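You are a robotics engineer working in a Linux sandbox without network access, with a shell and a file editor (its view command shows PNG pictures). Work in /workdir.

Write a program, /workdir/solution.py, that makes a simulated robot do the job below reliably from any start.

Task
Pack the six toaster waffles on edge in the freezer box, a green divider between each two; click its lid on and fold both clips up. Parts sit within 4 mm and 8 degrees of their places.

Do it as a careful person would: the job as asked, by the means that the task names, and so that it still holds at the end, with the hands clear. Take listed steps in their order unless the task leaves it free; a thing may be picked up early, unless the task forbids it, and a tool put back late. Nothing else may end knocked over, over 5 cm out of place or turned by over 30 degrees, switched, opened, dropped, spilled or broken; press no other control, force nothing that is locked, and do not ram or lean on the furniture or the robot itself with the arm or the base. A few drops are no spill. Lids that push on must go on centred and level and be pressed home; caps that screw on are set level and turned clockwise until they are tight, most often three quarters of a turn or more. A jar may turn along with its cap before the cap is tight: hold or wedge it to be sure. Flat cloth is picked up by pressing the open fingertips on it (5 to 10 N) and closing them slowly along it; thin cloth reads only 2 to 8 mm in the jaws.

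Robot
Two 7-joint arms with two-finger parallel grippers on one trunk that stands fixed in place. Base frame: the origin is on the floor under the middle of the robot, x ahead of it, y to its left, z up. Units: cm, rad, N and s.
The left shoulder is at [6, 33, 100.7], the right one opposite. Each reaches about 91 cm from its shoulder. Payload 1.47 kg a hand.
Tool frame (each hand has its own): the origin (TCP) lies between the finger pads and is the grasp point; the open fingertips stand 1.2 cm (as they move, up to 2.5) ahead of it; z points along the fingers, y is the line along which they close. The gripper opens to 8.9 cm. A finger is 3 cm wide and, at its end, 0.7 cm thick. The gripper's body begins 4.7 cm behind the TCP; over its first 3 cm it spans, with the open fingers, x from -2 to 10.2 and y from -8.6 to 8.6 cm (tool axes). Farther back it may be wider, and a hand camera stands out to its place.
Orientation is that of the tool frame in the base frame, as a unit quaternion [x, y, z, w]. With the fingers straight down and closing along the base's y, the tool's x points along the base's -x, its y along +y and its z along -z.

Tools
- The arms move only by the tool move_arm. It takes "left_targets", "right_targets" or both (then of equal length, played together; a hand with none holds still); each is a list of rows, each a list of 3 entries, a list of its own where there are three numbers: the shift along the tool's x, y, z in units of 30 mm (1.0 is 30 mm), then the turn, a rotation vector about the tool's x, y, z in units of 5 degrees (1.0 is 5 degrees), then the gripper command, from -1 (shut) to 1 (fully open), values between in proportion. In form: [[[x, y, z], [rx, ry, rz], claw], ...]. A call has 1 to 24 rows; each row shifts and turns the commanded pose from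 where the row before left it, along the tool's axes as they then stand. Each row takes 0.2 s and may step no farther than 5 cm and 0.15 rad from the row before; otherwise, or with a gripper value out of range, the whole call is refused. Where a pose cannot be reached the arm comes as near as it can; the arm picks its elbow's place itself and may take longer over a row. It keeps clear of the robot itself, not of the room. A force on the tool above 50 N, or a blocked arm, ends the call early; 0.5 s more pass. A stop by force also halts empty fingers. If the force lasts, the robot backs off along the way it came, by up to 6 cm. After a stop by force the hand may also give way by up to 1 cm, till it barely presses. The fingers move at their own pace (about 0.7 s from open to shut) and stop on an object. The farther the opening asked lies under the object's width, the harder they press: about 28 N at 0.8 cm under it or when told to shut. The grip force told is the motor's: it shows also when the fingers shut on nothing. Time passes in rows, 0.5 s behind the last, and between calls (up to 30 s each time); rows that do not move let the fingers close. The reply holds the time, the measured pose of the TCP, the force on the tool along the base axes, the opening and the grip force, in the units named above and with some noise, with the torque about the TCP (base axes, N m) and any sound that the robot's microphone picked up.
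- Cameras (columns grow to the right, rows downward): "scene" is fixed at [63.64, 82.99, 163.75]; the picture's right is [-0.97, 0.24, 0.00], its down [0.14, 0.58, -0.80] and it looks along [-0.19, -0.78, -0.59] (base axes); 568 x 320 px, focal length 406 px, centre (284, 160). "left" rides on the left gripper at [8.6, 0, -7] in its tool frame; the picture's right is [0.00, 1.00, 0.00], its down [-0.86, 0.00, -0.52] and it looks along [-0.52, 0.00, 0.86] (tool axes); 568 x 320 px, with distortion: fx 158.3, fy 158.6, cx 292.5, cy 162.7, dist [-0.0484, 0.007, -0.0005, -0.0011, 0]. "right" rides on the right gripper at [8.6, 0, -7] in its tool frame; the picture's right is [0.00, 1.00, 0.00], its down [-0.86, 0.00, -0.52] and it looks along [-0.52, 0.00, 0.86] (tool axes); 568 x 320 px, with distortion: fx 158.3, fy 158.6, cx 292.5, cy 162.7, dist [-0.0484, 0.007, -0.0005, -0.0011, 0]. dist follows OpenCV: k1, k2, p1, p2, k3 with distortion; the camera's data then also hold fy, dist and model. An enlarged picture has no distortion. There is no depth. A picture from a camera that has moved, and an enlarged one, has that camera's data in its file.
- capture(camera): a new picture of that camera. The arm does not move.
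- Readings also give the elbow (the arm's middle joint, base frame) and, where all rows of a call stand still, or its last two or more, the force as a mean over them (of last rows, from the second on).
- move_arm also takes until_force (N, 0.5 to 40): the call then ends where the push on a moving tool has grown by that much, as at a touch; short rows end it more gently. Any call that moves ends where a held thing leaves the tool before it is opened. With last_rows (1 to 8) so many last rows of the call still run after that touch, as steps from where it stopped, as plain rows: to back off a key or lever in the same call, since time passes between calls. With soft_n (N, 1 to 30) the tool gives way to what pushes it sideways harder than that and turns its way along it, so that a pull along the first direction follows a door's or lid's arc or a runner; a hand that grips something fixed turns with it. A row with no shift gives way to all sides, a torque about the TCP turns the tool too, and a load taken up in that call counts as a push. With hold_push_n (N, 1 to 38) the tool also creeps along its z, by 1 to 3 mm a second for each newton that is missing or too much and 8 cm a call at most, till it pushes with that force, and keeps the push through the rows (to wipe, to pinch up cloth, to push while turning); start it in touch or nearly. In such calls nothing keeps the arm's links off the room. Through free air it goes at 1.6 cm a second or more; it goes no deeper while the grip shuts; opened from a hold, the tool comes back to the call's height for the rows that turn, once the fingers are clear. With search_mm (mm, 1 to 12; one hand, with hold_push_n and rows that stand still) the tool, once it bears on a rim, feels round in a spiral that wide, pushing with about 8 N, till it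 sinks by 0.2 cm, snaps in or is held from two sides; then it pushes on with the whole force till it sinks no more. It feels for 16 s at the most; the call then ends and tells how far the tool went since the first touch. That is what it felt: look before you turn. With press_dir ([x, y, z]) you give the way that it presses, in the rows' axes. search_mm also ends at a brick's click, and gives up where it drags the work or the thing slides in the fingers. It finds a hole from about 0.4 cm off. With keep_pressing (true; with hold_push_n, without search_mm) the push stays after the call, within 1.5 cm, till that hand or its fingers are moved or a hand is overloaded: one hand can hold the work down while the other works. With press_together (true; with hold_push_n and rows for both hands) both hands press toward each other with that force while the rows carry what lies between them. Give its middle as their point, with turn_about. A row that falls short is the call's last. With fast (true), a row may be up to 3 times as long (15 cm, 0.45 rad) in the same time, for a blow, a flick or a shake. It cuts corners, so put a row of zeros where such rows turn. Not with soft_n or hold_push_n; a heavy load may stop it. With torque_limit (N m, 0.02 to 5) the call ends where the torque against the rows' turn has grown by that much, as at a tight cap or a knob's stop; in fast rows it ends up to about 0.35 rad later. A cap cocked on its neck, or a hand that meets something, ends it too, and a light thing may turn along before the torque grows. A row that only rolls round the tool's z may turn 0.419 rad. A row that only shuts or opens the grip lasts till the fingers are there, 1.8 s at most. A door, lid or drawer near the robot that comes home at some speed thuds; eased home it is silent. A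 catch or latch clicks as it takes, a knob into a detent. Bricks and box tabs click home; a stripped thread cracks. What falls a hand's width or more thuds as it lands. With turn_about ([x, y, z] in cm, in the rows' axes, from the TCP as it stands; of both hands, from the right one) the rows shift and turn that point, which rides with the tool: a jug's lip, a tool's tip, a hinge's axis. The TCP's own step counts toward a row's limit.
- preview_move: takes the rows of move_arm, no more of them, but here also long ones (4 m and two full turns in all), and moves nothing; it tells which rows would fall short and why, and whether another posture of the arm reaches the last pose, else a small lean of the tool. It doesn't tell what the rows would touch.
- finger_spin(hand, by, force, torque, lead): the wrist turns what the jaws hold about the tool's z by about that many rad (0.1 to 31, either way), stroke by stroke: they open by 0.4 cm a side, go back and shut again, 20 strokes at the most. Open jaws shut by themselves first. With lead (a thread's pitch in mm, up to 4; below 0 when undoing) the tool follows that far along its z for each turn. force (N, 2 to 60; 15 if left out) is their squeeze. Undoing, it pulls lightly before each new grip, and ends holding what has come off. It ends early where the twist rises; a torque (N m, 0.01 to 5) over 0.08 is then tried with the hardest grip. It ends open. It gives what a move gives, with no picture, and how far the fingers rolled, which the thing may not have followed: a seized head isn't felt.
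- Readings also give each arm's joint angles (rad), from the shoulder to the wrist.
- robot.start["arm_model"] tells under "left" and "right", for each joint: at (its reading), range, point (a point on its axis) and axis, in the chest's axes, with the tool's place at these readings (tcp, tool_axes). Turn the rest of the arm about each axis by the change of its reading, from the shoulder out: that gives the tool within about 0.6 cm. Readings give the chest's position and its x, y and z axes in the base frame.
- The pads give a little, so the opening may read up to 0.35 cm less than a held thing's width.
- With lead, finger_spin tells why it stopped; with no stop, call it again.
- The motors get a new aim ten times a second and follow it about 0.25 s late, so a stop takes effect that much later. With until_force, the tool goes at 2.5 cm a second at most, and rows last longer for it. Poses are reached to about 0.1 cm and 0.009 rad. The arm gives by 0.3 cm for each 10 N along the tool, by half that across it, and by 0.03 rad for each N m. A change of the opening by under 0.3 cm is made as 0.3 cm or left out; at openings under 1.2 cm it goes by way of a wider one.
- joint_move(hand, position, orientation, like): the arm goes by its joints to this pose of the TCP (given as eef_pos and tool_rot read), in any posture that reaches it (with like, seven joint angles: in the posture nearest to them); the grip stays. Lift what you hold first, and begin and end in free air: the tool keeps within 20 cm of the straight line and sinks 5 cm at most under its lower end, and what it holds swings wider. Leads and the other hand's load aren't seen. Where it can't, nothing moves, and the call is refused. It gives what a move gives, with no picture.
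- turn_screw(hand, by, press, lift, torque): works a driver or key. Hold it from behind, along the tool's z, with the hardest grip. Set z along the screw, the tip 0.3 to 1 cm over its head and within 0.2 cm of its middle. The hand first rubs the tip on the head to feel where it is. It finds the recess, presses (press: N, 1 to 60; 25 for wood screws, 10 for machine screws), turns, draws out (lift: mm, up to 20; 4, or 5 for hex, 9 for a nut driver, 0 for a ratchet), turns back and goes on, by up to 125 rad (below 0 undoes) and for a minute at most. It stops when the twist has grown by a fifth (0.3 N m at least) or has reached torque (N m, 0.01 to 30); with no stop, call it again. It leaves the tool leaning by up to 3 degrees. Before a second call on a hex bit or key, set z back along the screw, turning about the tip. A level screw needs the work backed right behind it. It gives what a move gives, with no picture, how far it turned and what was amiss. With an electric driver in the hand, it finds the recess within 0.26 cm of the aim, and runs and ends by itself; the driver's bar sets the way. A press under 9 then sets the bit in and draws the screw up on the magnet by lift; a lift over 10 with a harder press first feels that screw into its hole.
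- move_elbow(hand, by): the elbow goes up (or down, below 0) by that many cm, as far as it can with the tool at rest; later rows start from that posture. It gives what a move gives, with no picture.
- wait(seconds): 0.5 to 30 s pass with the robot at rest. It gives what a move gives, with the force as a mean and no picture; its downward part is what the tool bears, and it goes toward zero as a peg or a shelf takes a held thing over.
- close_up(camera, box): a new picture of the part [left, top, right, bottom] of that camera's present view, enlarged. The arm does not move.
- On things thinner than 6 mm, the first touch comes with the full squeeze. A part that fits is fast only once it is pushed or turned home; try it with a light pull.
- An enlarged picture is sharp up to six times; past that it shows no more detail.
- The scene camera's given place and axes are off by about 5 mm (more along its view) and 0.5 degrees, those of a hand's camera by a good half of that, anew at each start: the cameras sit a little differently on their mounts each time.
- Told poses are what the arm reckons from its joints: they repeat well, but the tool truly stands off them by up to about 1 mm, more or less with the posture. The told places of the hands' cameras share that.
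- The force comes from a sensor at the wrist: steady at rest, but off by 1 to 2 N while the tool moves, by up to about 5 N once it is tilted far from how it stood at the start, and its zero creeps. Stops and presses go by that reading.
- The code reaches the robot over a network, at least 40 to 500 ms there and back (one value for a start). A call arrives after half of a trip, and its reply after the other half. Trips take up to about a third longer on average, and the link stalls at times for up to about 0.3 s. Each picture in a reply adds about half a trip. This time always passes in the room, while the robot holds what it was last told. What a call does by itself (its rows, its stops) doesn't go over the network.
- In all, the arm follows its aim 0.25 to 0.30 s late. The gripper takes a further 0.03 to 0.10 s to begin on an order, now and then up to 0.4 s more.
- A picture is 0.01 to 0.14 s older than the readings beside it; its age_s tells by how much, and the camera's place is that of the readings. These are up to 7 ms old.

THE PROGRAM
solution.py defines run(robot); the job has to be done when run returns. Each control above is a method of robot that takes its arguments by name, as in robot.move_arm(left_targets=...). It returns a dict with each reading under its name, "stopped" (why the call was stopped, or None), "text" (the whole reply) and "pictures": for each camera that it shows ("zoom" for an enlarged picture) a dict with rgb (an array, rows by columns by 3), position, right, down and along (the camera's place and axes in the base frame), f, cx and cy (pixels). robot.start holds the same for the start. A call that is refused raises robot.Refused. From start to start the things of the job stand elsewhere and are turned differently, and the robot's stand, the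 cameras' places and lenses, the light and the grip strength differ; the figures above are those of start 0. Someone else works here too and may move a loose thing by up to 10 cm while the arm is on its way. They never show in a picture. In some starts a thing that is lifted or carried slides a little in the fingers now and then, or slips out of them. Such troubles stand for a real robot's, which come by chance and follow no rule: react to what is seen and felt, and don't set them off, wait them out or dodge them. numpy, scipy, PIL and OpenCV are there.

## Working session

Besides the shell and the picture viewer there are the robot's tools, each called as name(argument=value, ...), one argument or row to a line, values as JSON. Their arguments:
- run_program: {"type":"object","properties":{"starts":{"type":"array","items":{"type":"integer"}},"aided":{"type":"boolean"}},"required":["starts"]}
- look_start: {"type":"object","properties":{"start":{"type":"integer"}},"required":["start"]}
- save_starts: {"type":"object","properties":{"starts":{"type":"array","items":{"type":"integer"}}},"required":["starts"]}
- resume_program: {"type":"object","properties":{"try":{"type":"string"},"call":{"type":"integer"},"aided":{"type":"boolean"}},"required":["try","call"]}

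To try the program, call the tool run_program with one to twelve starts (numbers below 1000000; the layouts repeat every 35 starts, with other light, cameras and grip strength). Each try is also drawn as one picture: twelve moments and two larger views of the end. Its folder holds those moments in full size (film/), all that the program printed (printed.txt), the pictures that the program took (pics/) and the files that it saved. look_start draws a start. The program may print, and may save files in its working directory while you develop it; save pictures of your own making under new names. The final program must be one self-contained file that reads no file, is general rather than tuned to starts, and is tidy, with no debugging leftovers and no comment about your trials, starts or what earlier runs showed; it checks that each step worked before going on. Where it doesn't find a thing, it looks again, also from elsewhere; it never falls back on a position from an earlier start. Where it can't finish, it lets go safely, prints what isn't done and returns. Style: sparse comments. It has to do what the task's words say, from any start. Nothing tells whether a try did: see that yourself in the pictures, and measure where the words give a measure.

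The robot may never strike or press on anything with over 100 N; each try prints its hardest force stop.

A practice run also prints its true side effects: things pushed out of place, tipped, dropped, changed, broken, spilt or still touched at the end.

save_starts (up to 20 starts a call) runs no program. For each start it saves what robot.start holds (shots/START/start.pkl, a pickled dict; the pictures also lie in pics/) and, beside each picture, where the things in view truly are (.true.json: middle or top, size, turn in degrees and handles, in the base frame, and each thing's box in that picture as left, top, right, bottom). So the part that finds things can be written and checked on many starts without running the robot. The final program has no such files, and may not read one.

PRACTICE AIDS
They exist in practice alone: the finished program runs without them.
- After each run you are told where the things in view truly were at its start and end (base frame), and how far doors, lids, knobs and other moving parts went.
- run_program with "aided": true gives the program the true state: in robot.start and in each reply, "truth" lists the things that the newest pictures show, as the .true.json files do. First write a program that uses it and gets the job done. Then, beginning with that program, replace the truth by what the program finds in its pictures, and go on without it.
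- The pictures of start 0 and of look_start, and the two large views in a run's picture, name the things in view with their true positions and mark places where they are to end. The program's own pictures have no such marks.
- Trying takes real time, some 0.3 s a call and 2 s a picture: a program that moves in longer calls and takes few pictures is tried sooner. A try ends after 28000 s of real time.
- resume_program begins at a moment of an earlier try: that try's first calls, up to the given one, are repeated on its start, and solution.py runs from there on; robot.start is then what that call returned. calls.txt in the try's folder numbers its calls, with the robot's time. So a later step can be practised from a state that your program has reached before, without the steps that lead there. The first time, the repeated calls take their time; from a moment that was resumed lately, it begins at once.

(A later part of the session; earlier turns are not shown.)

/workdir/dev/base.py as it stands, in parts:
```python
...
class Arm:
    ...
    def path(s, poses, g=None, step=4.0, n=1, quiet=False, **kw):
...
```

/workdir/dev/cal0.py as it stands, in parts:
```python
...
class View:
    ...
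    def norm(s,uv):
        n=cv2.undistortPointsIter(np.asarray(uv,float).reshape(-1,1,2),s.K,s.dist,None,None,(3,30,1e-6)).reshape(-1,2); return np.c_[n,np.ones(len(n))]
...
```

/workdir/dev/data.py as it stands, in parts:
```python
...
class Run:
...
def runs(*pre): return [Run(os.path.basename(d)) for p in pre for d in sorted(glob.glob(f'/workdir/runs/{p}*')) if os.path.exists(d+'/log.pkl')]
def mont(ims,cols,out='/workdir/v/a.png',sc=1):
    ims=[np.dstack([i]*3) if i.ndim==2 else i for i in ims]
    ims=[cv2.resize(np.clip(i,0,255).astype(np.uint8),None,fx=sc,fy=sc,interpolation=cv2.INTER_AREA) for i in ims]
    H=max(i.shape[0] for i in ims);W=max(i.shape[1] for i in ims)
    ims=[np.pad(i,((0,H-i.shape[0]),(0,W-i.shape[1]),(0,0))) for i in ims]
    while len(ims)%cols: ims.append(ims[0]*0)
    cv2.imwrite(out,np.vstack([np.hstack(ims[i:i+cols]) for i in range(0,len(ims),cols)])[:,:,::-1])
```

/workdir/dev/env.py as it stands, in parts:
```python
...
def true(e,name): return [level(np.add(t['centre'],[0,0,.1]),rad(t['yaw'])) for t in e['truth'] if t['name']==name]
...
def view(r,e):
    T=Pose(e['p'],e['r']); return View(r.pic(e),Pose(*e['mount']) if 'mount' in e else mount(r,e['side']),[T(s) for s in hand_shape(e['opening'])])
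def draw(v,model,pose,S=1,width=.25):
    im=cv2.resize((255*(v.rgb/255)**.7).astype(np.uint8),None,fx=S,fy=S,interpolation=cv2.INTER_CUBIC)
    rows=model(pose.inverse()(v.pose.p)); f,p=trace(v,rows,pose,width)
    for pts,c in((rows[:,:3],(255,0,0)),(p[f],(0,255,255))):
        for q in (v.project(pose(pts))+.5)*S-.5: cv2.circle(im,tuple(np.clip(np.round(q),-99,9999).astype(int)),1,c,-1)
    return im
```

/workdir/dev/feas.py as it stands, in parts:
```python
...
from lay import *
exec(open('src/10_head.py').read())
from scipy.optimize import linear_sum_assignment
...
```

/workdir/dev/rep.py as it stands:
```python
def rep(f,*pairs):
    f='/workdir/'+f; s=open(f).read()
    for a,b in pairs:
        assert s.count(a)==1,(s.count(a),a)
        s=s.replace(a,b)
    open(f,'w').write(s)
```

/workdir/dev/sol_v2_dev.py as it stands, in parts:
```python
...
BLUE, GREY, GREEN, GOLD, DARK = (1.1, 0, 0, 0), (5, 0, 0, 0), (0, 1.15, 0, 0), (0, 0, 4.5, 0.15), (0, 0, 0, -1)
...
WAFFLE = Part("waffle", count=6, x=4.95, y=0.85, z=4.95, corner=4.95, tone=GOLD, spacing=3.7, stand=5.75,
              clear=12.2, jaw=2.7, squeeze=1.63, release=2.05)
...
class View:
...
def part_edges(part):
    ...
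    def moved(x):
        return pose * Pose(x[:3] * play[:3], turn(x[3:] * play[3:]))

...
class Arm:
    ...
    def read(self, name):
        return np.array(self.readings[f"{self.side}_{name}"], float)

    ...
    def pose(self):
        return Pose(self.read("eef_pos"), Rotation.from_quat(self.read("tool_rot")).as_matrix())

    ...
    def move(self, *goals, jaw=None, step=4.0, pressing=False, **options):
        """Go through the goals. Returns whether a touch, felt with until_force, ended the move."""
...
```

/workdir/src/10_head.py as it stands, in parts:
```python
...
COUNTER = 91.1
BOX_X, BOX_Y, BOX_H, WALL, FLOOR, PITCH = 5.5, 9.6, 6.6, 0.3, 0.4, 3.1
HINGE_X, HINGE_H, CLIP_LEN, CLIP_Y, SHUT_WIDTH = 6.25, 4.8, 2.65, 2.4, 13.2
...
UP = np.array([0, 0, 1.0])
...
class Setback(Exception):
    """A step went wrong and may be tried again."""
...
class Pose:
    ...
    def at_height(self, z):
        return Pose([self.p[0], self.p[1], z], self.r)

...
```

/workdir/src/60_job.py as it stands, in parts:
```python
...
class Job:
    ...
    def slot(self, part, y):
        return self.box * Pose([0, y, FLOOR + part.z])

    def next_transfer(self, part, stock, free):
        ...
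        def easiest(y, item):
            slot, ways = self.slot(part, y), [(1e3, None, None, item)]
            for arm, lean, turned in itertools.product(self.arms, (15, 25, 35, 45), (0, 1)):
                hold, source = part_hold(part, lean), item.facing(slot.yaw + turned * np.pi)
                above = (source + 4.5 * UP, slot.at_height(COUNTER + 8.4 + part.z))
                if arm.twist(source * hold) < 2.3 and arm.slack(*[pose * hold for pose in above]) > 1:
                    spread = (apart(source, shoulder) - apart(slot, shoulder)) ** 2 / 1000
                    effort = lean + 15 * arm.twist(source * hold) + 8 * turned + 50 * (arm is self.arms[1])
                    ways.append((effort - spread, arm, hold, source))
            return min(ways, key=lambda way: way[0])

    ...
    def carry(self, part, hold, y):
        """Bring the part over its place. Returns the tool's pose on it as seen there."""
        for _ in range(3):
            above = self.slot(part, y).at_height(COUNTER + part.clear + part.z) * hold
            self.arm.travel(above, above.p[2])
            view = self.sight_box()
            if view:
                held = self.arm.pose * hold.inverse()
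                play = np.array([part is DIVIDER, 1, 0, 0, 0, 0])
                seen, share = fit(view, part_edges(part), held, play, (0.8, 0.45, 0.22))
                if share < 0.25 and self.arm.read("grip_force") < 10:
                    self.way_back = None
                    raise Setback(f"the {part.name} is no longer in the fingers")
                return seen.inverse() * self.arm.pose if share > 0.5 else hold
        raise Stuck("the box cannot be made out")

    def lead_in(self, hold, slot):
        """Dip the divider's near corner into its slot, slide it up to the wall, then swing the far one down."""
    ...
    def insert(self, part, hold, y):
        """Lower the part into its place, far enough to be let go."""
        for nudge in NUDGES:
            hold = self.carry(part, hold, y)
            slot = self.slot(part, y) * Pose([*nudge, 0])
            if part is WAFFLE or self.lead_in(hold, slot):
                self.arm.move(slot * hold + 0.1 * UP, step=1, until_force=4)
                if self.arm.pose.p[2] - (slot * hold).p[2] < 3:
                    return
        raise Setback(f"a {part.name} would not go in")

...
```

```bash
cd /workdir && cat dev/lg.sh dev/hooks.py dev/spy.py dev/sum.py dev/pk.py dev/data.py dev/env.py dev/mk.sh; ls runs | tail -15; ls runs/021_start2004
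```

```text
#!/bin/sh
# dev/lg.sh RUN from_call to_call : compact log
awk -v a=$2 -v b=$3 '$1+0>0{n=$1} n>=a&&n<=b' /workdir/runs/$1/log.txt | sed 's/ q\[[^]]*\]//; s/STOP in row/STOP/; s/ ([a-z]* hand): the force on the tool changed.*/ touch/; s/move_ //; s/ t0\.0>/>/g; s/, / /g; s/^# \(search\|fit\) .*V[V) ]* \([a-z_]*\) .*->/# \1 \2/' | grep -v 'capture\|close_up\|next_t\|open_fing' | cut -c1-150

_run = run
def run(robot):
    import traceback
    spy = Spy(robot); G = globals()
    def show(x):
        if isinstance(x, Pose): return '<%.2f %.2f %.2f y%.1f t%.1f>' % (*x.p, np.degrees(x.yaw), np.degrees(np.arccos(np.clip(abs(x.r[2, 2]), 0, 1))))
        if isinstance(x, Part): return x.name
        if isinstance(x, Arm): return x.side
        if isinstance(x, Pusher): return f'{x.arm.side} in{x.inward} {x.leans} r{x.roll}'
        if isinstance(x, View): return 'V'
        if isinstance(x, (float, np.floating)): return '%.2f' % x
        if isinstance(x, (list, tuple)): return '(' + ' '.join(map(show, x)) + ')'
        if isinstance(x, (np.ndarray, Job)): return ''
        if callable(x): return x.__qualname__.split('.')[0]
        return str(x)
    def hook(owner, name):
        f = G[name] if owner is None else getattr(owner, name)
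        def g(*a, **k):
            try: out = f(*a, **k)
            except Exception as e: spy.note(name, show(a), 'RAISED', repr(e)[:150]); raise
            if name == 'look':
                s = a[0]; m = s.mount or Pose(); st = [x.name for x in traceback.extract_stack() if x.name not in ('g', '<listcomp>', '<lambda>')]
                spy.log.append(dict(note=st[-1], stack=st[-5:], pic=spy.npic-1, truth=spy.truth, side=s.side, p=s.pose.p, r=s.pose.r, opening=float(s.read('opening')), mount=(m.p, m.r)))
            else: spy.note(name, show(a), '->', show(out))
            return out
        G.__setitem__(name, g) if owner is None else setattr(owner, name, g)
    for n in ('search', 'fit', 'mount_error', 'clip_plan'): hook(None, n)
    hook(Arm, 'look')
    for n in list(vars(Job)):
        if callable(getattr(Job, n)) and not n.startswith('_') and n not in ('slot', 'use', 'lid_is_home'): hook(Job, n)
    try: G.get('experiment', _run)(spy)
    finally: spy.close()


import pickle, time
np.set_printoptions(precision=2, suppress=True, linewidth=200)
class Spy:
    """Logs every call to log.txt and log.pkl."""
    def __init__(s, robot):
        s.r = robot; s.start = robot.start; s.Refused = robot.Refused; s.log = []; s.n = 0; s.npic = 0
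        s.truth = robot.start.get('truth'); s.f = open('log.txt', 'w'); s.last = robot.start
    def note(s, *a, **data):
        s.f.write('# ' + ' '.join(str(x) for x in a) + '\n'); s.f.flush()
        if data: s.log.append(dict(note=a[0], pic=s.npic-1, truth=s.truth, **data))
    def close(s):
        pickle.dump(s.log, open('log.pkl', 'wb')); s.f.close()
    def __getattr__(s, name):
        def call(**kw):
            rep = getattr(s.r, name)(**kw); s.n += 1
            if rep.get('pictures'):
                s.truth = rep.get('truth'); s.npic += 1
                s.f.write(f"{s.n} {name} {kw} pic {s.npic-1}\n")
            elif 'time_s' in rep:
                s.last = rep
                for h in ('left', 'right'):
                    if h+'_targets' in kw or kw.get('hand') == h:
                        s.f.write(f"{s.n} t{rep['time_s']} {name[:5]} {h[0]} n{len(kw.get(h+'_targets',[]))} p{rep[h+'_eef_pos']} F{rep[h+'_force']} o{rep[h+'_opening']}/{rep[h+'_grip_force']} q{np.round(rep[h+'_joint angles'],1).tolist()} {rep.get('heard') or ''} {'STOP '+rep['stopped'][8:110] if rep['stopped'] else ''}\n")
            else: s.f.write(f"{s.n} {name} {rep['text'][:300]}\n")
            s.log.append(dict(call=name, n=s.n, pic=s.npic-1 if rep.get('pictures') else None, kw={k: v for k, v in kw.items() if 'targets' not in k}, rep={k: v for k, v in rep.items() if k not in ('pictures', 'text')}))
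            return rep
        return call
import sys,glob,re
for p in sys.argv[1:]:
  for d in sorted(glob.glob(f'/workdir/runs/{p}*')):
    out='';n=0
    for l in open(d+'/log.txt'):
        w=l.split()
        if w and w[0]=='#':
            bad='RAISED' in l
            if w[1]=='carry': n+=1
            elif w[1]=='insert': out+=str(n)+('x' if bad else ''); n=0
            elif w[1]=='pick' and bad: out+='P'
            elif w[1]=='is_seated' and 'False' in l: out+='s'
            elif w[1]=='take_stock': out+='T'
            elif w[1]=='locate_box': out+='B'
            elif w[1]=='pack': out+='|'
            elif w[1]=='pick_lid': out+='L'+'x'*bad
            elif w[1]=='press_lid': out+='p' if 'True' in l else 'q'
            elif w[1]=='squeeze': out+=' C' if 'True' in l else ' c'
        elif len(w)>2:
            if w[2]=='joint': out+='J'
            if 'left the tool' in l: out+='!'
            for s in ('thud','pop','click'):
                if re.search(r'\] .*'+s,l) and not out.endswith(f'({s}{w[0]})'): out+=f'({s}{w[0]})'
    print(d.split('/')[-1].ljust(15),out)
import sys,glob,subprocess
# usage: pk.py RUN out cols scale k1 k2 ... (picture indices as in log.txt)
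run,out,cols,sc=sys.argv[1:5]
fs=[f for f in sorted(glob.glob(f'runs/{run}/pics/*.png'),key=lambda f:(int(f.split('/')[-1].split('_')[0]),f)) if not f.split('/')[-1].startswith('000_')]
subprocess.run(['python3','dev/mont.py',out,cols,sc]+[fs[int(k)] for k in sys.argv[5:]])
import pickle,glob,json,cv2,numpy as np,os
np.set_printoptions(precision=2,suppress=True,linewidth=200)
def pic(f):
    d=json.load(open(f[:-4]+'.json')); d['rgb']=cv2.imread(f)[:,:,::-1].copy(); return d
class Run:
    def __init__(s,name):
        s.name=name; s.dir=f'/workdir/runs/{name}'; s.log=pickle.load(open(s.dir+'/log.pkl','rb'))
        s.files=[f for f in sorted(glob.glob(s.dir+'/pics/*.png'),key=lambda f:(int(f.split('/')[-1].split('_')[0]),f)) if not f.split('/')[-1].startswith('000_')]
    def notes(s,*tags,side=None): return [e for e in s.log if e.get('note') in tags and side in (None,e.get('side'))]
    def pic(s,e): return pic(s.files[e if isinstance(e,int) else e['pic']])
    def first(s,cam): return pic(f'{s.dir}/pics/000_{cam}.png')
def runs(*pre): return [Run(os.path.basename(d)) for p in pre for d in sorted(glob.glob(f'/workdir/runs/{p}*')) if os.path.exists(d+'/log.pkl')]
def mont(ims,cols,out='/workdir/v/a.png',sc=1):
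    ims=[np.dstack([i]*3) if i.ndim==2 else i for i in ims]
    ims=[cv2.resize(np.clip(i,0,255).astype(np.uint8),None,fx=sc,fy=sc,interpolation=cv2.INTER_AREA) for i in ims]
    H=max(i.shape[0] for i in ims);W=max(i.shape[1] for i in ims)
    ims=[np.pad(i,((0,H-i.shape[0]),(0,W-i.shape[1]),(0,0))) for i in ims]
    while len(ims)%cols: ims.append(ims[0]*0)
    cv2.imwrite(out,np.vstack([np.hstack(ims[i:i+cols]) for i in range(0,len(ims),cols)])[:,:,::-1])
import sys,time,warnings; sys.path.insert(0,'/workdir/dev')
from data import *
for f in sorted(glob.glob('/workdir/src/[1-4]*.py')): exec(compile(open(f).read(),f,'exec'))
MF='/workdir/dev/%s.pkl'%os.environ.get('M','mounts')
MOUNTS=pickle.load(open(MF,'rb')) if os.path.exists(MF) else {}
def true(e,name): return [level(np.add(t['centre'],[0,0,.1]),rad(t['yaw'])) for t in e['truth'] if t['name']==name]
def mount(r,side):
    if (r.name,side) not in MOUNTS:
        N=r.notes('calib',side=side)
        if not N: return None
        N=r.notes('overview',side=side)[:1]+N
        m=mount_error([View(r.pic(e)) for e in N],[Pose(e['p'],e['r']) for e in N])
        MOUNTS[r.name,side]=(m.p,m.r); pickle.dump(MOUNTS,open(MF,'wb'))
    return Pose(*MOUNTS[r.name,side])
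def view(r,e):
    T=Pose(e['p'],e['r']); return View(r.pic(e),Pose(*e['mount']) if 'mount' in e else mount(r,e['side']),[T(s) for s in hand_shape(e['opening'])])
def draw(v,model,pose,S=1,width=.25):
    im=cv2.resize((255*(v.rgb/255)**.7).astype(np.uint8),None,fx=S,fy=S,interpolation=cv2.INTER_CUBIC)
    rows=model(pose.inverse()(v.pose.p)); f,p=trace(v,rows,pose,width)
    for pts,c in((rows[:,:3],(255,0,0)),(p[f],(0,255,255))):
        for q in (v.project(pose(pts))+.5)*S-.5: cv2.circle(im,tuple(np.clip(np.round(q),-99,9999).astype(int)),1,c,-1)
    return im
#!/bin/sh
# dev/mk.sh [extra.py]: dev build with Spy; dev/mk.sh final: the plain program
cd /workdir
if [ "$1" = final ]; then cat src/*.py > solution.py; else cat src/*.py dev/spy.py dev/hooks.py $1 > solution.py; fi
python -m py_compile solution.py && wc -l solution.py
020_start1074
020_start1082
020_start148
021_start2000
021_start2001
021_start2002
021_start2004
021_start2005
021_start2006
021_start2008
021_start2009
021_start2010
021_start2011
021_start2012
021_start2013
calls.txt
film
film.png
log.pkl
log.txt
pics
printed.txt
solution.py
```

```bash
cd /workdir && cat runs/021_start2004/printed.txt | head -40; wc runs/021_start2004/log.txt
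```

```text
Trying again: a divider is not where it was
Trying again: the waffle is no longer in the fingers
Trying again: a waffle is not where it was
Trying again: a waffle is not where it was
Trying again: a waffle is not where it was
Trying again: a waffle is not where it was
Trying again: a waffle is not where it was
Trying again: a waffle is not where it was
Trying again: a waffle is not where it was
Stopped: no waffle stands within reach, and 1 more are needed. Not done: packing the waffles, clicking the lid on, folding the clips up.
  646 10450 62125 runs/021_start2004/log.txt
```

```bash
cd /workdir && grep -n 'find_stand\|# pick \|# carry\|take_stock\|# pack' runs/021_start2004/log.txt | cut -c1-260 | head -30
```

```text
41:# find_stand ( divider) -> (<47.08 -17.59 95.40 y-33.7 t0.0> <49.08 -14.59 95.40 y-33.7 t0.0> <51.08 -11.60 95.40 y-33.7 t0.0> <53.07 -8.60 95.40 y-33.7 t0.0> <55.07 -5.60 95.40 y-33.7 t0.0>)
52:# pick ( divider <47.08 -17.59 95.40 y-33.7 t0.0> <-0.40 0.00 3.47 y0.0 t15.0>) -> <-0.38 0.00 3.46 y0.0 t15.0>
59:# carry ( divider <-0.38 0.00 3.46 y0.0 t15.0> 6.20) -> <-0.24 -0.14 3.46 y-0.0 t15.0>
81:# pick ( divider <49.08 -14.59 95.40 y-33.7 t0.0> <-0.40 0.00 3.47 y0.0 t15.0>) RAISED Setback('a divider is not where it was')
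97:# take_stock ( divider 4) -> (<50.68 -13.20 95.40 y-27.4 t0.0> <55.88 -3.40 95.40 y-27.4 t0.0> <52.48 -9.60 95.40 y-27.4 t0.0> <54.48 -6.60 95.40 y-27.4 t0.0>)
108:# pick ( divider <50.68 -13.20 95.40 y-27.4 t0.0> <-0.40 0.00 3.47 y0.0 t15.0>) -> <-0.37 0.00 3.44 y0.0 t15.0>
115:# carry ( divider <-0.37 0.00 3.44 y0.0 t15.0> 3.10) -> <-0.25 -0.13 3.44 y0.0 t15.0>
140:# pick ( divider <52.48 -9.60 95.40 y-27.4 t0.0> <-0.40 0.00 3.47 y0.0 t15.0>) -> <-0.41 -0.00 3.48 y0.0 t15.0>
147:# carry ( divider <-0.41 -0.00 3.48 y0.0 t15.0> 0.00) -> <-0.37 -0.08 3.48 y-0.0 t15.0>
172:# pick ( divider <54.48 -6.60 95.40 y-27.4 t0.0> <-0.40 0.00 3.47 y0.0 t15.0>) -> <-0.40 -0.00 3.52 y0.0 t15.0>
179:# carry ( divider <-0.40 -0.00 3.52 y0.0 t15.0> -3.10) -> <-0.43 -0.13 3.52 y0.0 t15.0>
204:# pick ( divider <55.88 -3.40 95.40 y-27.4 t0.0> <-0.40 0.00 3.47 y0.0 t15.0>) -> <-0.38 -0.00 3.47 y0.0 t15.0>
211:# carry ( divider <-0.38 -0.00 3.47 y0.0 t15.0> -6.20) -> <-0.37 -0.11 3.47 y-0.0 t15.0>
226:# pack ( divider) -> None
237:# find_stand ( waffle) -> (<34.59 -5.82 96.85 y-42.6 t0.0> <37.10 -3.10 96.85 y-42.6 t0.0> <39.60 -0.38 96.85 y-42.6 t0.0> <42.11 2.34 96.85 y-42.6 t0.0> <44.62 5.06 96.85 y-42.6 t0.0> <47.12 7.79 96.85 y-42.6 t0.0>)
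248:# pick ( waffle <34.59 -5.82 96.85 y-42.6 t0.0> <-0.66 0.00 5.60 y0.0 t25.0>) -> <-0.67 0.00 5.62 y0.0 t25.0>
255:# carry ( waffle <-0.67 0.00 5.62 y0.0 t25.0> 7.75) RAISED Setback('the waffle is no longer in the fingers')
272:# take_stock ( waffle 6) -> (<44.86 5.78 96.85 y-42.6 t0.0> <37.06 -3.02 96.85 y-42.6 t0.0> <42.46 3.18 96.85 y-42.6 t0.0> <56.06 17.78 96.85 y-28.9 t0.0> <39.26 -0.22 96.85 y-42.6 t0.0> <47.06 8.78 96.85 y-35.8 t0.0>)
297:# pick ( waffle <56.06 17.78 96.85 y-28.9 t0.0> <-0.89 0.00 5.57 y0.0 t35.0>) RAISED Setback('a waffle is not where it was')
313:# take_stock ( waffle 6) -> (<44.46 5.78 96.85 y-49.5 t0.0> <39.46 -0.02 96.85 y-42.6 t0.0> <37.06 -2.42 96.85 y-49.5 t0.0> <42.06 2.58 96.85 y-39.2 t0.0> <47.26 8.18 96.85 y-39.2 t0.0>)
331:# pick ( waffle <37.06 -2.42 96.85 y-49.5 t0.0> <-0.40 0.00 5.54 y0.0 t15.0>) -> <-0.34 0.00 5.55 y0.0 t15.0>
338:# carry ( waffle <-0.34 0.00 5.55 y0.0 t15.0> 4.65) -> <-0.34 0.00 5.55 y0.0 t15.0>
355:# take_stock ( waffle 5) -> (<44.86 5.78 96.85 y-42.6 t0.0> <41.86 2.58 96.85 y-42.6 t0.0> <39.86 0.38 96.85 y-42.6 t0.0> <47.26 7.98 96.85 y-39.2 t0.0> <55.86 17.78 96.85 y-25.4 t0.0>)
363:# pick ( waffle <55.86 17.78 96.85 y-25.4 t0.0> <-0.89 0.00 5.57 y0.0 t35.0>) RAISED Setback('a waffle is not where it was')
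379:# take_stock ( waffle 5) -> (<44.46 5.78 96.85 y-49.5 t0.0> <39.46 -0.02 96.85 y-35.8 t0.0> <42.26 2.98 96.85 y-49.5 t0.0> <47.26 8.38 96.85 y-39.2 t0.0>)
397:# pick ( waffle <39.46 -0.02 96.85 y-35.8 t0.0> <-0.40 0.00 5.54 y0.0 t15.0>) -> <-0.36 0.00 5.52 y0.0 t15.0>
404:# carry ( waffle <-0.36 0.00 5.52 y0.0 t15.0> 1.55) -> <-0.36 -0.08 5.52 y-0.0 t15.0>
421:# take_stock ( waffle 4) -> (<42.46 3.18 96.85 y-42.6 t0.0> <44.86 5.98 96.85 y-39.2 t0.0> <46.66 8.38 96.85 y-42.6 t0.0> <56.06 17.78 96.85 y-28.9 t0.0>)
429:# pick ( waffle <56.06 17.78 96.85 y-28.9 t0.0> <-0.89 0.00 5.57 y0.0 t35.0>) RAISED Setback('a waffle is not where it was')
445:# take_stock ( waffle 4) -> (<44.46 5.78 96.85 y-49.5 t0.0> <42.26 2.98 96.85 y-42.6 t0.0> <47.26 8.18 96.85 y-35.8 t0.0> <38.06 -3.22 96.85 y-46.1 t0.0>)
```

```bash
cd /workdir && cat > dev/moved.py <<'E'
# dev/moved.py RUN name.. : when did these things move (by the truth at each picture)
import sys; sys.path.insert(0,'/workdir/dev')
from data import *
r=Run(sys.argv[1]); last={}
for e in r.log:
    if e.get('call') and e['pic'] is not None:
        T=e['rep'].get('truth') or []
        for name in sys.argv[2:]:
            now=[t for t in T if name in t['name']]
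            for t in now:
                old=last.setdefault(t['name'],[])
                if all(np.linalg.norm(np.subtract(t['centre'],o))>.35 for o in old):
                    print(e['n'],'pic',e['pic'],t['name'],t['centre'],t.get('yaw'),t.get('size'))
                    old.append(t['centre'])
E
python - <<'E'
import sys; sys.path.insert(0,'/workdir/dev')
from data import *
r=Run('021_start2004')
e=[e for e in r.log if e.get('call') and e['pic'] is not None][0]
print(sorted(set(t['name'] for t in e['rep']['truth'])))
E
```

```text
['divider', 'divider holder', 'freezer box', 'freezer box lid', 'left box clip', 'right box clip', 'toaster waffle']
```

```bash
cd /workdir && python dev/moved.py 021_start2004 holder rack; python dev/moved.py 021_start2005 holder rack; python dev/moved.py 021_start2004 'toaster waffle' | head -10; sed -n 238,258p runs/021_start2004/log.txt | cut -c1-220
```

```text
3 pic 0 divider holder [50.9, -11.5, 92.4] -34.0 [8.0, 16.4, 2.8]
10 pic 3 toast rack [40.8, 1.6, 93.2] -41.0 [8.4, 21.8, 4.5]
42 pic 14 divider holder [52.3, -10.0, 92.4] -28.0 [8.0, 16.4, 2.8]
3 pic 0 divider holder [47.2, -9.0, 92.4] -42.0 [8.0, 16.4, 2.8]
6 pic 1 toast rack [37.3, 2.1, 93.2] -41.0 [8.4, 21.8, 4.5]
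42 pic 14 divider holder [50.2, -6.6, 92.4] -34.0 [8.0, 16.4, 2.8]
104 pic 29 divider holder [50.0, -6.9, 92.4] -33.0 [8.0, 16.4, 2.8]
3 pic 0 toaster waffle [34.7, -5.4, 96.7] -41.0 [9.9, 9.9, 1.7]
3 pic 0 toaster waffle [37.2, -2.6, 96.7] -41.0 [9.9, 9.9, 1.7]
3 pic 0 toaster waffle [39.6, 0.2, 96.7] -41.0 [9.9, 9.9, 1.7]
3 pic 0 toaster waffle [42.0, 2.9, 96.7] -41.0 [9.9, 9.9, 1.7]
3 pic 0 toaster waffle [44.5, 5.7, 96.7] -41.0 [9.9, 9.9, 1.7]
3 pic 0 toaster waffle [46.9, 8.5, 96.7] -41.0 [9.9, 9.9, 1.7]
125 pic 35 toaster waffle [68.4, -20.1, 107.9] -62.0 [9.9, 9.9, 1.7]
129 pic 36 toaster waffle [80.8, -21.3, 93.7] -140.0 [9.9, 9.9, 1.7]
169 pic 51 toaster waffle [66.9, -21.2, 108.2] -62.0 [9.9, 9.9, 1.7]
174 pic 52 toaster waffle [67.2, -21.2, 96.3] -62.0 [9.9, 9.9, 1.7]
# next_transfer ( waffle (<37.10 -3.10 96.85 y-42.6 t0.0> <39.60 -0.38 96.85 y-42.6 t0.0> <42.11 2.34 96.85 y-42.6 t0.0> <44.62 5.06 96.85 y-42.6 t0.0> <47.12 7.79 96.85 y-42.6 t0.0>) (-7.75 -4.65 -1.55 1.55 4.65 7.75)) 
119 t181.7 move_ r n12 p[34.1, -5.35, 106.86] F[-0.2, -0.4, 0.1] o2.64/0.1 q[0.9, -0.3, 0.1, 2.1, -0.4, 1.4, 1.8]  
120 close_up {'camera': 'right', 'box': [239, 125, 345, 244]} pic 34
# look_closely ( waffle <34.59 -5.82 96.85 y-42.6 t0.0>) -> V
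# search ((V) part_edges <34.59 -5.82 96.85 y-42.6 t0.0> 1.60 0.14 0.15) -> (<34.89 -5.52 96.85 y-40.6 t0.0> 0.91)
# fit (V part_edges <34.89 -5.52 96.85 y-40.6 t0.0>  (0.30 0.90 0.45 0.22)) -> (<34.92 -5.47 96.85 y-40.9 t0.0> 0.82)
# sight_part ( waffle <34.59 -5.82 96.85 y-42.6 t0.0>) -> <34.92 -5.47 96.85 y-40.9 t0.0>
121 t184.3 move_ r n2 p[34.44, -5.0, 102.47] F[0.1, 0.0, 0.1] o2.64/0.2 q[0.9, -0.2, 0.1, 2.2, -0.4, 1.3, 1.9]  
122 t185.4 move_ r n1 p[34.44, -5.0, 102.47] F[0.1, -0.2, -0.2] o1.67/0.8 q[0.9, -0.2, 0.1, 2.2, -0.4, 1.3, 1.9]  
123 t186.8 move_ r n4 p[34.45, -5.03, 105.99] F[0.1, -0.5, -1.0] o1.73/1.6 q[0.9, -0.3, 0.1, 2.1, -0.4, 1.4, 1.8]  
# pick ( waffle <34.59 -5.82 96.85 y-42.6 t0.0> <-0.66 0.00 5.60 y0.0 t25.0>) -> <-0.67 0.00 5.62 y0.0 t25.0>
124 t189.9 move_ r n12 p[68.18, -19.63, 113.72] F[0.0, -0.4, -1.0] o1.73/0.4 q[0.5, 0.7, -0.3, 0.7, -0.3, 1.7, 1.3]  
125 close_up {'camera': 'right', 'box': [265, 105, 395, 223]} pic 35
# search ((V) box_edges <63.13 -23.50 91.10 y-61.7 t0.0> 1.60 0.14 0.15) -> (<62.98 -23.35 91.10 y-61.7 t0.0> 0.87)
# fit (V box_edges <62.98 -23.35 91.10 y-61.7 t0.0>  (0.45 0.22)) -> (<63.12 -23.44 91.10 y-62.0 t0.0> 0.52)
# sight_box () -> V
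# fit (V part_edges <68.48 -20.23 108.10 y-61.6 t0.2>  (0.80 0.45 0.22)) -> (<68.64 -20.14 108.10 y-61.6 t0.2> 0.24)
# carry ( waffle <-0.67 0.00 5.62 y0.0 t25.0> 7.75) RAISED Setback('the waffle is no longer in the fingers')
# insert ( waffle <-0.67 0.00 5.62 y0.0 t25.0> 7.75) RAISED Setback('the waffle is no longer in the fingers')
126 t191.5 move_ r n1 p[68.18, -19.61, 113.74] F[-0.3, -0.3, -0.4] o2.07/0.1 q[0.5, 0.7, -0.3, 0.7, -0.3, 1.7, 1.3]  
127 t192.8 move_ r n3 p[65.03, -20.21, 118.3] F[-0.3, 0.5, -0.1] o2.07/0.1 q[0.5, 0.6, -0.3, 0.7, -0.3, 1.8, 1.3]  
```

```bash
cd /workdir; rm -f v/a.png; cat > /tmp/a.py <<'E'
exec(open('/workdir/dev/env.py').read())
r=Run('021_start2004')
ims=[]
for k in (35,51):
    e=[e for e in r.log if e.get('note') and e['pic']==k][0]
    v=view(r,e)
    w=max(true(e,'toaster waffle'),key=lambda p:p.p[2])
    ims.append(draw(v,part_edges(WAFFLE),w,1))
    t=np.nan_to_num(v.tones@np.array(GOLD)); ims.append(np.clip((t-.3)*120,0,255))
mont(ims,2)
E
python /tmp/a.py; grep -h 'fit (V part_edges.*(0.80 0.45' runs/02[01]*/log.txt | awk '{z=$7; s=$NF; gsub(/\)/,"",s); if (z>106.5) print s}' | sort -n | head -30 | tr '\n' ' '
```

```text
0.24 0.28 0.29 0.33 0.33 0.37 0.39 0.39 0.39 0.42 0.44 0.44 0.44 0.44 0.50 0.50 0.50 0.50 0.50 0.50 0.50 0.50 0.56 0.56 0.56 0.56 0.56 0.56 0.56 0.56 
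```

View /workdir/v/a.png

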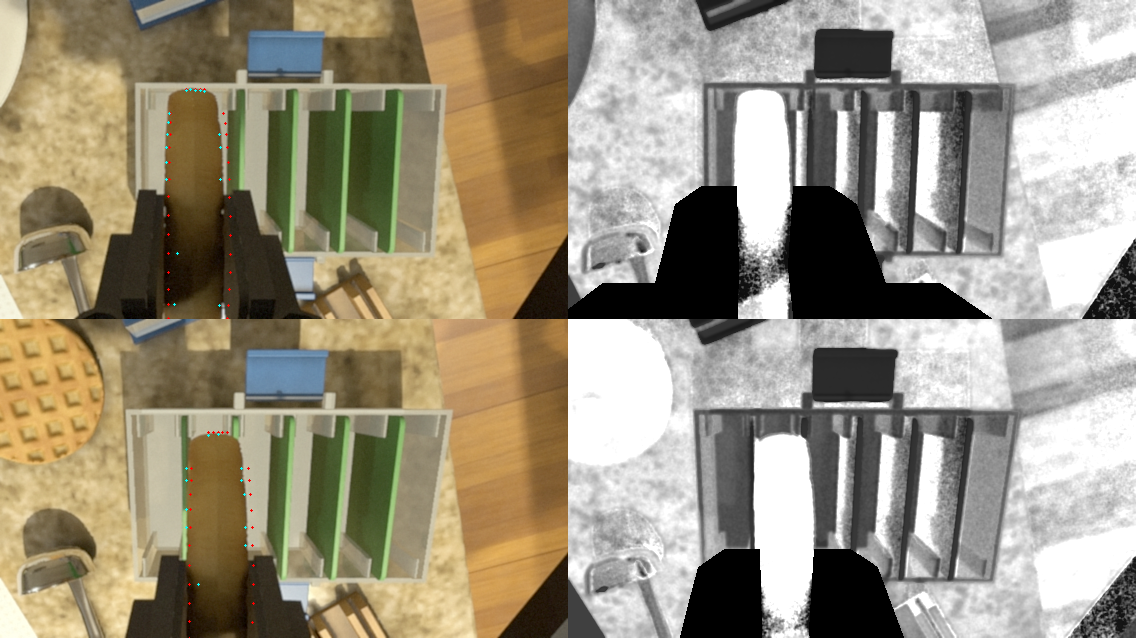

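```bash
cd /workdir && for r in 021_start2000 021_start2013; do n=$(grep -n '# pick ( waffle' runs/$r/log.txt | head -1 | cut -d: -f1); sed -n "$((n-4)),$((n+48))p" runs/$r/log.txt | grep -v 'search\|sight_box\|close_up\|look_closely' | sed 's/ q\[[^]]*\]//; s/STOP in row/STOP/; s/ ([a-z]* hand): the force on the tool changed.*/ touch/; s/(V \([a-z_]*\) .*->/\1/' | cut -c1-140; echo; done
```

```text
# sight_part ( waffle <33.34 -1.35 96.85 y-54.9 t0.0>) -> <33.46 -0.96 96.85 y-54.8 t0.0>
108 t208.9 move_ r n2 p[33.11, -0.41, 102.47] F[0.2, 0.2, 0.1] o2.69/0.0  
109 t210.2 move_ r n1 p[33.1, -0.41, 102.5] F[0.1, 0.3, 0.4] o1.72/0.7  
110 t212.0 move_ r n4 p[33.06, -0.45, 105.98] F[0.4, -0.1, -0.5] o1.72/1.0  
# pick ( waffle <33.34 -1.35 96.85 y-54.9 t0.0> <-0.66 0.00 5.60 y0.0 t25.0>) -> <-0.66 0.00 5.65 y0.0 t25.0>
111 t215.4 move_ r n12 p[68.73, -12.35, 113.9] F[0.2, 0.0, -0.4] o1.72/1.0  
# fit box_edges (<65.47 -17.85 91.10 y-43.5 t0.0> 0.65)
# fit part_edges (<69.14 -12.89 108.25 y-43.1 t0.2> 0.63)
# carry ( waffle <-0.66 0.00 5.65 y0.0 t25.0> 7.75) -> <-0.66 0.10 5.65 y0.0 t25.0>
113 t219.3 move_ r n12 p[69.4, -12.03, 108.97] F[-0.2, 0.3, -0.5] o1.72/1.0  STOP 6 touch
114 t220.8 move_ r n3 p[68.67, -12.28, 113.97] F[0.0, 0.4, -0.3] o1.72/1.1  
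# fit box_edges (<65.47 -17.89 91.10 y-43.5 t0.0> 0.76)
# fit part_edges (<69.03 -12.84 108.32 y-43.5 t0.3> 0.83)
# carry ( waffle <-0.66 0.10 5.65 y0.0 t25.0> 7.75) -> <-0.66 0.18 5.65 y0.0 t25.0>
116 t225.2 move_ r n12 p[69.66, -11.92, 108.16] F[0.2, -0.1, -0.1] o1.51/2.6  STOP 7 touch
117 t226.7 move_ r n3 p[68.67, -12.31, 113.97] F[0.1, 0.2, 0.2] o1.51/2.3  
# fit box_edges (<65.47 -17.87 91.10 y-43.5 t0.0> 0.66)
# fit part_edges (<69.07 -12.80 108.32 y-43.5 t0.3> 0.78)
# carry ( waffle <-0.66 0.18 5.65 y0.0 t25.0> 7.75) -> <-0.66 0.08 5.65 y0.0 t25.0>
119 t231.3 move_ r n12 p[69.47, -12.06, 107.72] F[0.1, 0.1, -0.4] o1.51/2.5  STOP 8 touch
120 t232.8 move_ r n3 p[68.74, -12.25, 113.97] F[-0.2, -0.2, -0.2] o1.51/2.3  
# fit box_edges (<65.44 -17.90 91.10 y-43.4 t0.0> 0.72)
# fit part_edges (<69.16 -12.81 108.32 y-43.3 t0.3> 1.00)
# carry ( waffle <-0.66 0.08 5.65 y0.0 t25.0> 7.75) -> <-0.66 0.13 5.65 y0.0 t25.0>
122 t239.0 move_ r n12 p[70.19, -11.6, 102.24] F[-0.1, -0.1, -0.3] o1.51/2.1  
# insert ( waffle <-0.66 0.00 5.65 y0.0 t25.0> 7.75) -> None
123 t240.3 move_ r n1 p[70.2, -11.61, 102.26] F[-0.1, -0.1, 0.2] o2.01/0.2  
124 t241.8 move_ r n3 p[70.19, -11.61, 106.71] F[0.0, -0.3, 0.1] o2.01/0.1  
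# let_go ( 2.05) -> None
125 t243.4 move_ r n3 p[70.27, -11.83, 106.64] F[-0.2, 0.1, 0.6] o2.01/0.0  
# is_seated ( waffle <-0.66 0.00 5.60 y0.0 t25.0> 7.75) -> True
# next_transfer ( waffle (<39.40 2.91 96.85 y-54.9 t0.0> <42.42 5.03 96.85 y-54.9 t0.0> <45.45 7.16 96.85 y-54.9 t0.0> <48.48 9.29 96.85 y-5
127 t247.3 move_ r n12 p[36.1, 1.14, 106.95] F[-0.1, 0.3, 0.4] o2.72/0.0  
# fit part_edges (<36.45 1.24 96.85 y-54.9 t0.0> 0.85)
# sight_part ( waffle <36.37 0.78 96.85 y-54.9 t0.0>) -> <36.45 1.24 96.85 y-54.9 t0.0>

# sight_part ( waffle <34.16 -7.00 96.85 y-45.1 t0.0>) -> <34.16 -7.01 96.85 y-45.5 t0.0>
124 t199.6 move_ r n2 p[33.92, -6.74, 102.37] F[0.2, 0.2, -0.6] o2.7/0.0  
125 t200.7 move_ r n1 p[33.89, -6.72, 102.37] F[0.2, 0.4, -0.8] o1.63/0.6  
126 t202.2 move_ r n4 p[33.89, -6.7, 105.87] F[0.3, 0.0, -1.1] o1.63/0.5  
# pick ( waffle <34.85 -6.94 96.85 y-44.1 t0.0> <-0.40 0.00 5.54 y0.0 t15.0>) -> <-0.40 0.00 5.52 y0.0 t15.0>
127 t205.2 move_ r n12 p[67.66, -17.0, 113.88] F[0.4, 0.4, -0.9] o1.63/1.1  
# fit box_edges (<64.26 -22.40 91.10 y-44.8 t0.0> 0.78)
# fit part_edges (<67.83 -17.39 108.36 y-44.7 t0.2> 0.50)
# carry ( waffle <-0.40 0.00 5.52 y0.0 t15.0> 7.75) -> <-0.40 0.00 5.52 y0.0 t15.0>
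129 t208.6 move_ r n12 p[68.45, -16.92, 108.94] F[0.2, 0.6, -1.3] o1.63/0.6  STOP 6 touch
130 t209.8 move_ r n3 p[67.65, -17.06, 113.82] F[0.2, 0.2, -1.4] o1.63/0.9  
# fit box_edges (<64.24 -22.39 91.10 y-44.8 t0.0> 0.70)
# fit part_edges (<67.84 -17.42 108.30 y-44.8 t0.2> 0.61)
# carry ( waffle <-0.40 0.00 5.52 y0.0 t15.0> 7.75) -> <-0.40 0.14 5.52 y-0.0 t15.0>
132 t213.6 move_ r n12 p[68.67, -16.72, 107.92] F[0.0, 0.4, -1.2] o1.63/1.1  STOP 7 touch
133 t214.8 move_ r n3 p[67.73, -16.87, 113.83] F[0.2, 0.4, -1.0] o1.63/1.4  
# fit box_edges (<64.23 -22.41 91.10 y-44.8 t0.0> 0.67)
# fit part_edges (<67.91 -17.28 108.31 y-44.7 t0.2> 0.67)
# carry ( waffle <-0.40 0.14 5.52 y-0.0 t15.0> 7.75) -> <-0.40 0.15 5.52 y-0.0 t15.0>
135 t218.8 move_ r n12 p[68.63, -16.8, 107.39] F[0.3, -0.1, -1.0] o1.63/1.0  STOP 8 touch
136 t220.2 move_ r n3 p[67.65, -16.92, 113.83] F[0.2, 0.1, -1.0] o1.63/0.8  
# fit box_edges (<64.26 -22.38 91.10 y-44.8 t0.0> 0.69)
# fit part_edges (<67.89 -17.29 108.31 y-44.7 t0.3> 0.56)
# carry ( waffle <-0.40 0.15 5.52 y-0.0 t15.0> 7.75) -> <-0.40 0.09 5.52 y-0.0 t15.0>
138 t225.9 move_ r n12 p[69.32, -16.35, 102.06] F[0.8, -1.1, -0.6] o1.63/1.1  
# insert ( waffle <-0.40 0.00 5.52 y0.0 t15.0> 7.75) -> None
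139 t226.9 move_ r n1 p[69.31, -16.35, 102.07] F[0.4, 0.2, -0.6] o2.05/0.0  
140 t228.2 move_ r n3 p[69.29, -16.3, 106.58] F[0.4, 0.2, -1.0] o2.05/0.0  
# let_go ( 2.05) -> None
141 t229.5 move_ r n3 p[69.4, -16.55, 106.56] F[0.3, 0.4, -0.7] o2.05/0.1  
# is_seated ( waffle <-0.40 0.00 5.54 y0.0 t15.0> 7.75) -> True
# next_transfer ( waffle (<40.00 -1.63 96.85 y-44.1 t0.0> <42.57 1.03 96.85 y-44.1 t0.0> <45.15 3.68 96.85 y-44.1 t0.0> <47.72 6.34 96.85 y-
143 t232.6 move_ r n11 p[37.1, -3.95, 107.0] F[0.3, 0.3, -0.8] o2.74/0.2  
# fit part_edges (<36.80 -4.45 96.85 y-45.0 t0.0> 0.87)
# sight_part ( waffle <37.42 -4.29 96.85 y-44.1 t0.0>) -> <36.80 -4.45 96.85 y-45.0 t0.0>
```

```bash
cd /workdir && cat > /tmp/e.py <<'E'
exec(open('/workdir/dev/rep.py').read())
rep('src/60_job.py',
('''                if share < 0.25 and self.arm.read("grip_force") < 10:
                    self.way_back = None
                    raise Setback(f"the {part.name} is no longer in the fingers")
''',''),
('''above = (source + 4.5 * UP, slot.at_height(COUNTER + 8.4 + part.z))''','''above = (source + 4.5 * UP, slot + ENTRY * UP)'''),
('''            if part is WAFFLE or self.lead_in(hold, slot):
                self.arm.move(slot * hold + 0.1 * UP, step=1, until_force=4)
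                if self.arm.pose.p[2] - (slot * hold).p[2] < 3:
                    return
''','''            if part is WAFFLE:
                self.arm.move(slot * hold + ENTRY * UP)
            elif not self.lead_in(hold, slot):
                continue
            self.arm.move(slot * hold + 0.1 * UP, step=1, until_force=4)
            if self.arm.pose.p[2] - (slot * hold).p[2] < 3:
                return
'''))
rep('src/10_head.py',
('''BOX_X, BOX_Y, BOX_H, WALL, FLOOR, PITCH = 5.5, 9.6, 6.6, 0.3, 0.4, 3.1''','''BOX_X, BOX_Y, BOX_H, WALL, FLOOR, PITCH, ENTRY = 5.5, 9.6, 6.6, 0.3, 0.4, 3.1, 8.0'''))
E
python /tmp/e.py
cat > dev/moves.py <<'E'
# all jumps of box/holder/rack/lid between pictures
import sys; sys.path.insert(0,'/workdir/dev')
from data import *
for r in runs(*sys.argv[1:]):
    last={}; out=[]; tag=''
    notes={e['pic']:e.get('stack',[''])[-3:] for e in r.log if e.get('note')}
    for e in r.log:
        if e.get('call') and e['pic'] is not None:
            for t in e['rep'].get('truth') or []:
                if t['name'] in ('freezer box','divider holder','toast rack','freezer box lid'):
                    o=last.get(t['name'])
                    if o and t['centre'][2]<95 and o[0][2]<95 and np.linalg.norm(np.subtract(t['centre'],o[0]))>.8:
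                        out.append(f"{t['name'].split()[-1]} {np.linalg.norm(np.subtract(t['centre'],o[0])):.1f}cm {t['yaw']-o[1]:.0f}deg calls {o[2]}-{e['n']} {notes.get(e['pic'],[''])[0]}")
                    last[t['name']]=(t['centre'],t['yaw'],e['n'])
    if out: print(r.name,out)
E
python dev/moves.py 016 017 018 020 021
```

```text
018_start107 ['box 12.3cm -1deg calls 432-437 pack', 'lid 8.6cm 14deg calls 432-437 pack']
021_start2004 ['holder 2.1cm 6deg calls 26-42 pick']
021_start2005 ['holder 3.8cm 8deg calls 26-42 pick']
```

```bash
cd /workdir && n=$(grep -n '# locate_box' runs/021_start2008/log.txt | head -1 | cut -d: -f1); sed -n "$((n-18)),$((n+14))p" runs/021_start2008/log.txt | sed 's/ q\[[^]]*\]//; s/STOP in row/STOP/; s/ ([a-z]* hand): the force on the tool changed.*/ touch/' | cut -c1-150; cat runs/021_start2008/printed.txt; tail -3 runs/021_start2008/calls.txt | cut -c1-200
```

```text
173 close_up {'camera': 'right', 'box': [235, 116, 349, 232]} pic 43
# look_closely ( waffle <60.61 -30.97 96.45 y-28.3 t0.0>) -> V
# search ((V) part_edges <60.61 -30.97 96.45 y-28.3 t0.0> 0.50 0.07 0.15) -> (<60.61 -30.67 96.45 y-24.2 t0.0> 0.88)
# is_seated ( waffle <-0.40 0.00 5.54 y0.0 t15.0> -7.75) -> True
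# pack ( waffle) -> None
# lid_way () -> (<0.00 1.35 7.76 y-90.0 t60.0> 1.60 <64.28 -24.15 91.10 y151.7 t0.0>)
174 t319.8 move_ r n18 p[63.65, -25.36, 109.94] F[-0.6, 0.8, 0.4] o3.97/0.1  
175 close_up {'camera': 'right', 'box': [201, 156, 378, 320]} pic 44
# search ((V) box_edges <64.28 -24.15 91.10 y151.7 t0.0> 1.60 0.14 0.15) -> (<63.68 -22.95 91.10 y143.7 t0.0> 0.09)
176 t323.2 move_ r n11 p[63.2, -18.01, 114.02] F[0.1, 0.4, 0.7] o8.87/0.1  
177 capture {'camera': 'right'} pic 45
178 t324.7 move_ r n2 p[59.32, -24.88, 113.93] F[-0.1, 0.5, 0.5] o8.87/0.1  
179 capture {'camera': 'right'} pic 46
180 t326.2 move_ r n2 p[55.55, -31.78, 114.03] F[0.1, 0.4, 0.4] o8.87/0.1  
181 capture {'camera': 'right'} pic 47
# search ((V V V) box_edges <64.28 -24.15 91.10 y151.7 t0.0> 24) -> (<64.28 -24.15 91.10 y151.7 t0.0> 0.61)
# search ((V V V) box_edges <64.28 -24.15 91.10 y151.7 t0.0> 8 0.12 0.20) -> (<64.28 -24.15 91.10 y151.7 t0.0> 0.56)
# locate ( box box_edges <64.28 -24.15 91.10 y151.7 t0.0> 0.40) -> <64.28 -24.15 91.10 y151.7 t0.0>
# locate_box () -> None
# sight_box () -> None
182 t330.6 move_ r n14 p[85.43, -39.7, 101.74] F[0.7, 0.6, 0.2] o4.03/0.1  
183 close_up {'camera': 'right', 'box': [193, 127, 391, 320]} pic 48
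# search ((V) lid_edges <86.20 -40.85 91.10 y35.4 t0.0> 1.60 0.14 0.15) -> (<85.75 -40.40 91.10 y35.4 t0.0> 0.69)
# fit (V lid_edges <85.75 -40.40 91.10 y35.4 t0.0>  (0.45 0.22)) -> (<85.82 -40.37 91.10 y35.0 t0.0> 0.12)
# sight_lid ( <86.20 -40.85 91.10 y35.4 t0.0>) -> <85.82 -40.37 91.10 y35.0 t0.0>
184 t333.0 move_ r n2 p[85.03, -39.3, 98.9] F[0.3, 0.9, 0.7] o4.03/0.0  
185 t334.4 move_ r n1 p[85.03, -39.28, 98.85] F[0.4, 0.9, 0.5] o1.61/27.6  
186 close_up {'camera': 'right', 'box': [162, 111, 420, 320]} pic 49
# search ((V) lid_edges <85.82 -40.37 91.10 y35.0 t0.0> 1.60 0.14 0.15) -> (<85.67 -40.22 91.10 y35.0 t0.0> 0.93)
# fit (V lid_edges <85.67 -40.22 91.10 y35.0 t0.0>  (0.45 0.22)) -> (<85.66 -40.31 91.10 y36.1 t0.0> 0.32)
# sight_lid ( <85.82 -40.37 91.10 y35.0 t0.0>) -> <85.66 -40.31 91.10 y36.1 t0.0>
# pick_lid ( <0.00 1.35 7.76 y-90.0 t60.0> 1.60) -> <0.10 1.20 7.75 y-90.9 t59.8>
187 t339.7 move_ r n17 p[50.37, -18.01, 110.89] F[-0.1, 0.8, 0.1] o1.61/27.4  
Done: the box is packed, its lid is on and both clips are up.
223 397.2 s move_arm
224 400.1 s move_arm
225 404.1 s joint_move
```

```bash
cd /workdir && dev/mk.sh && grep -n "ENTRY" solution.py
```

```text
1058 solution.py
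14:BOX_X, BOX_Y, BOX_H, WALL, FLOOR, PITCH, ENTRY = 5.5, 9.6, 6.6, 0.3, 0.4, 3.1, 8.0
693:                above = (source + 4.5 * UP, slot + ENTRY * UP)
780:                self.arm.move(slot * hold + ENTRY * UP)
```

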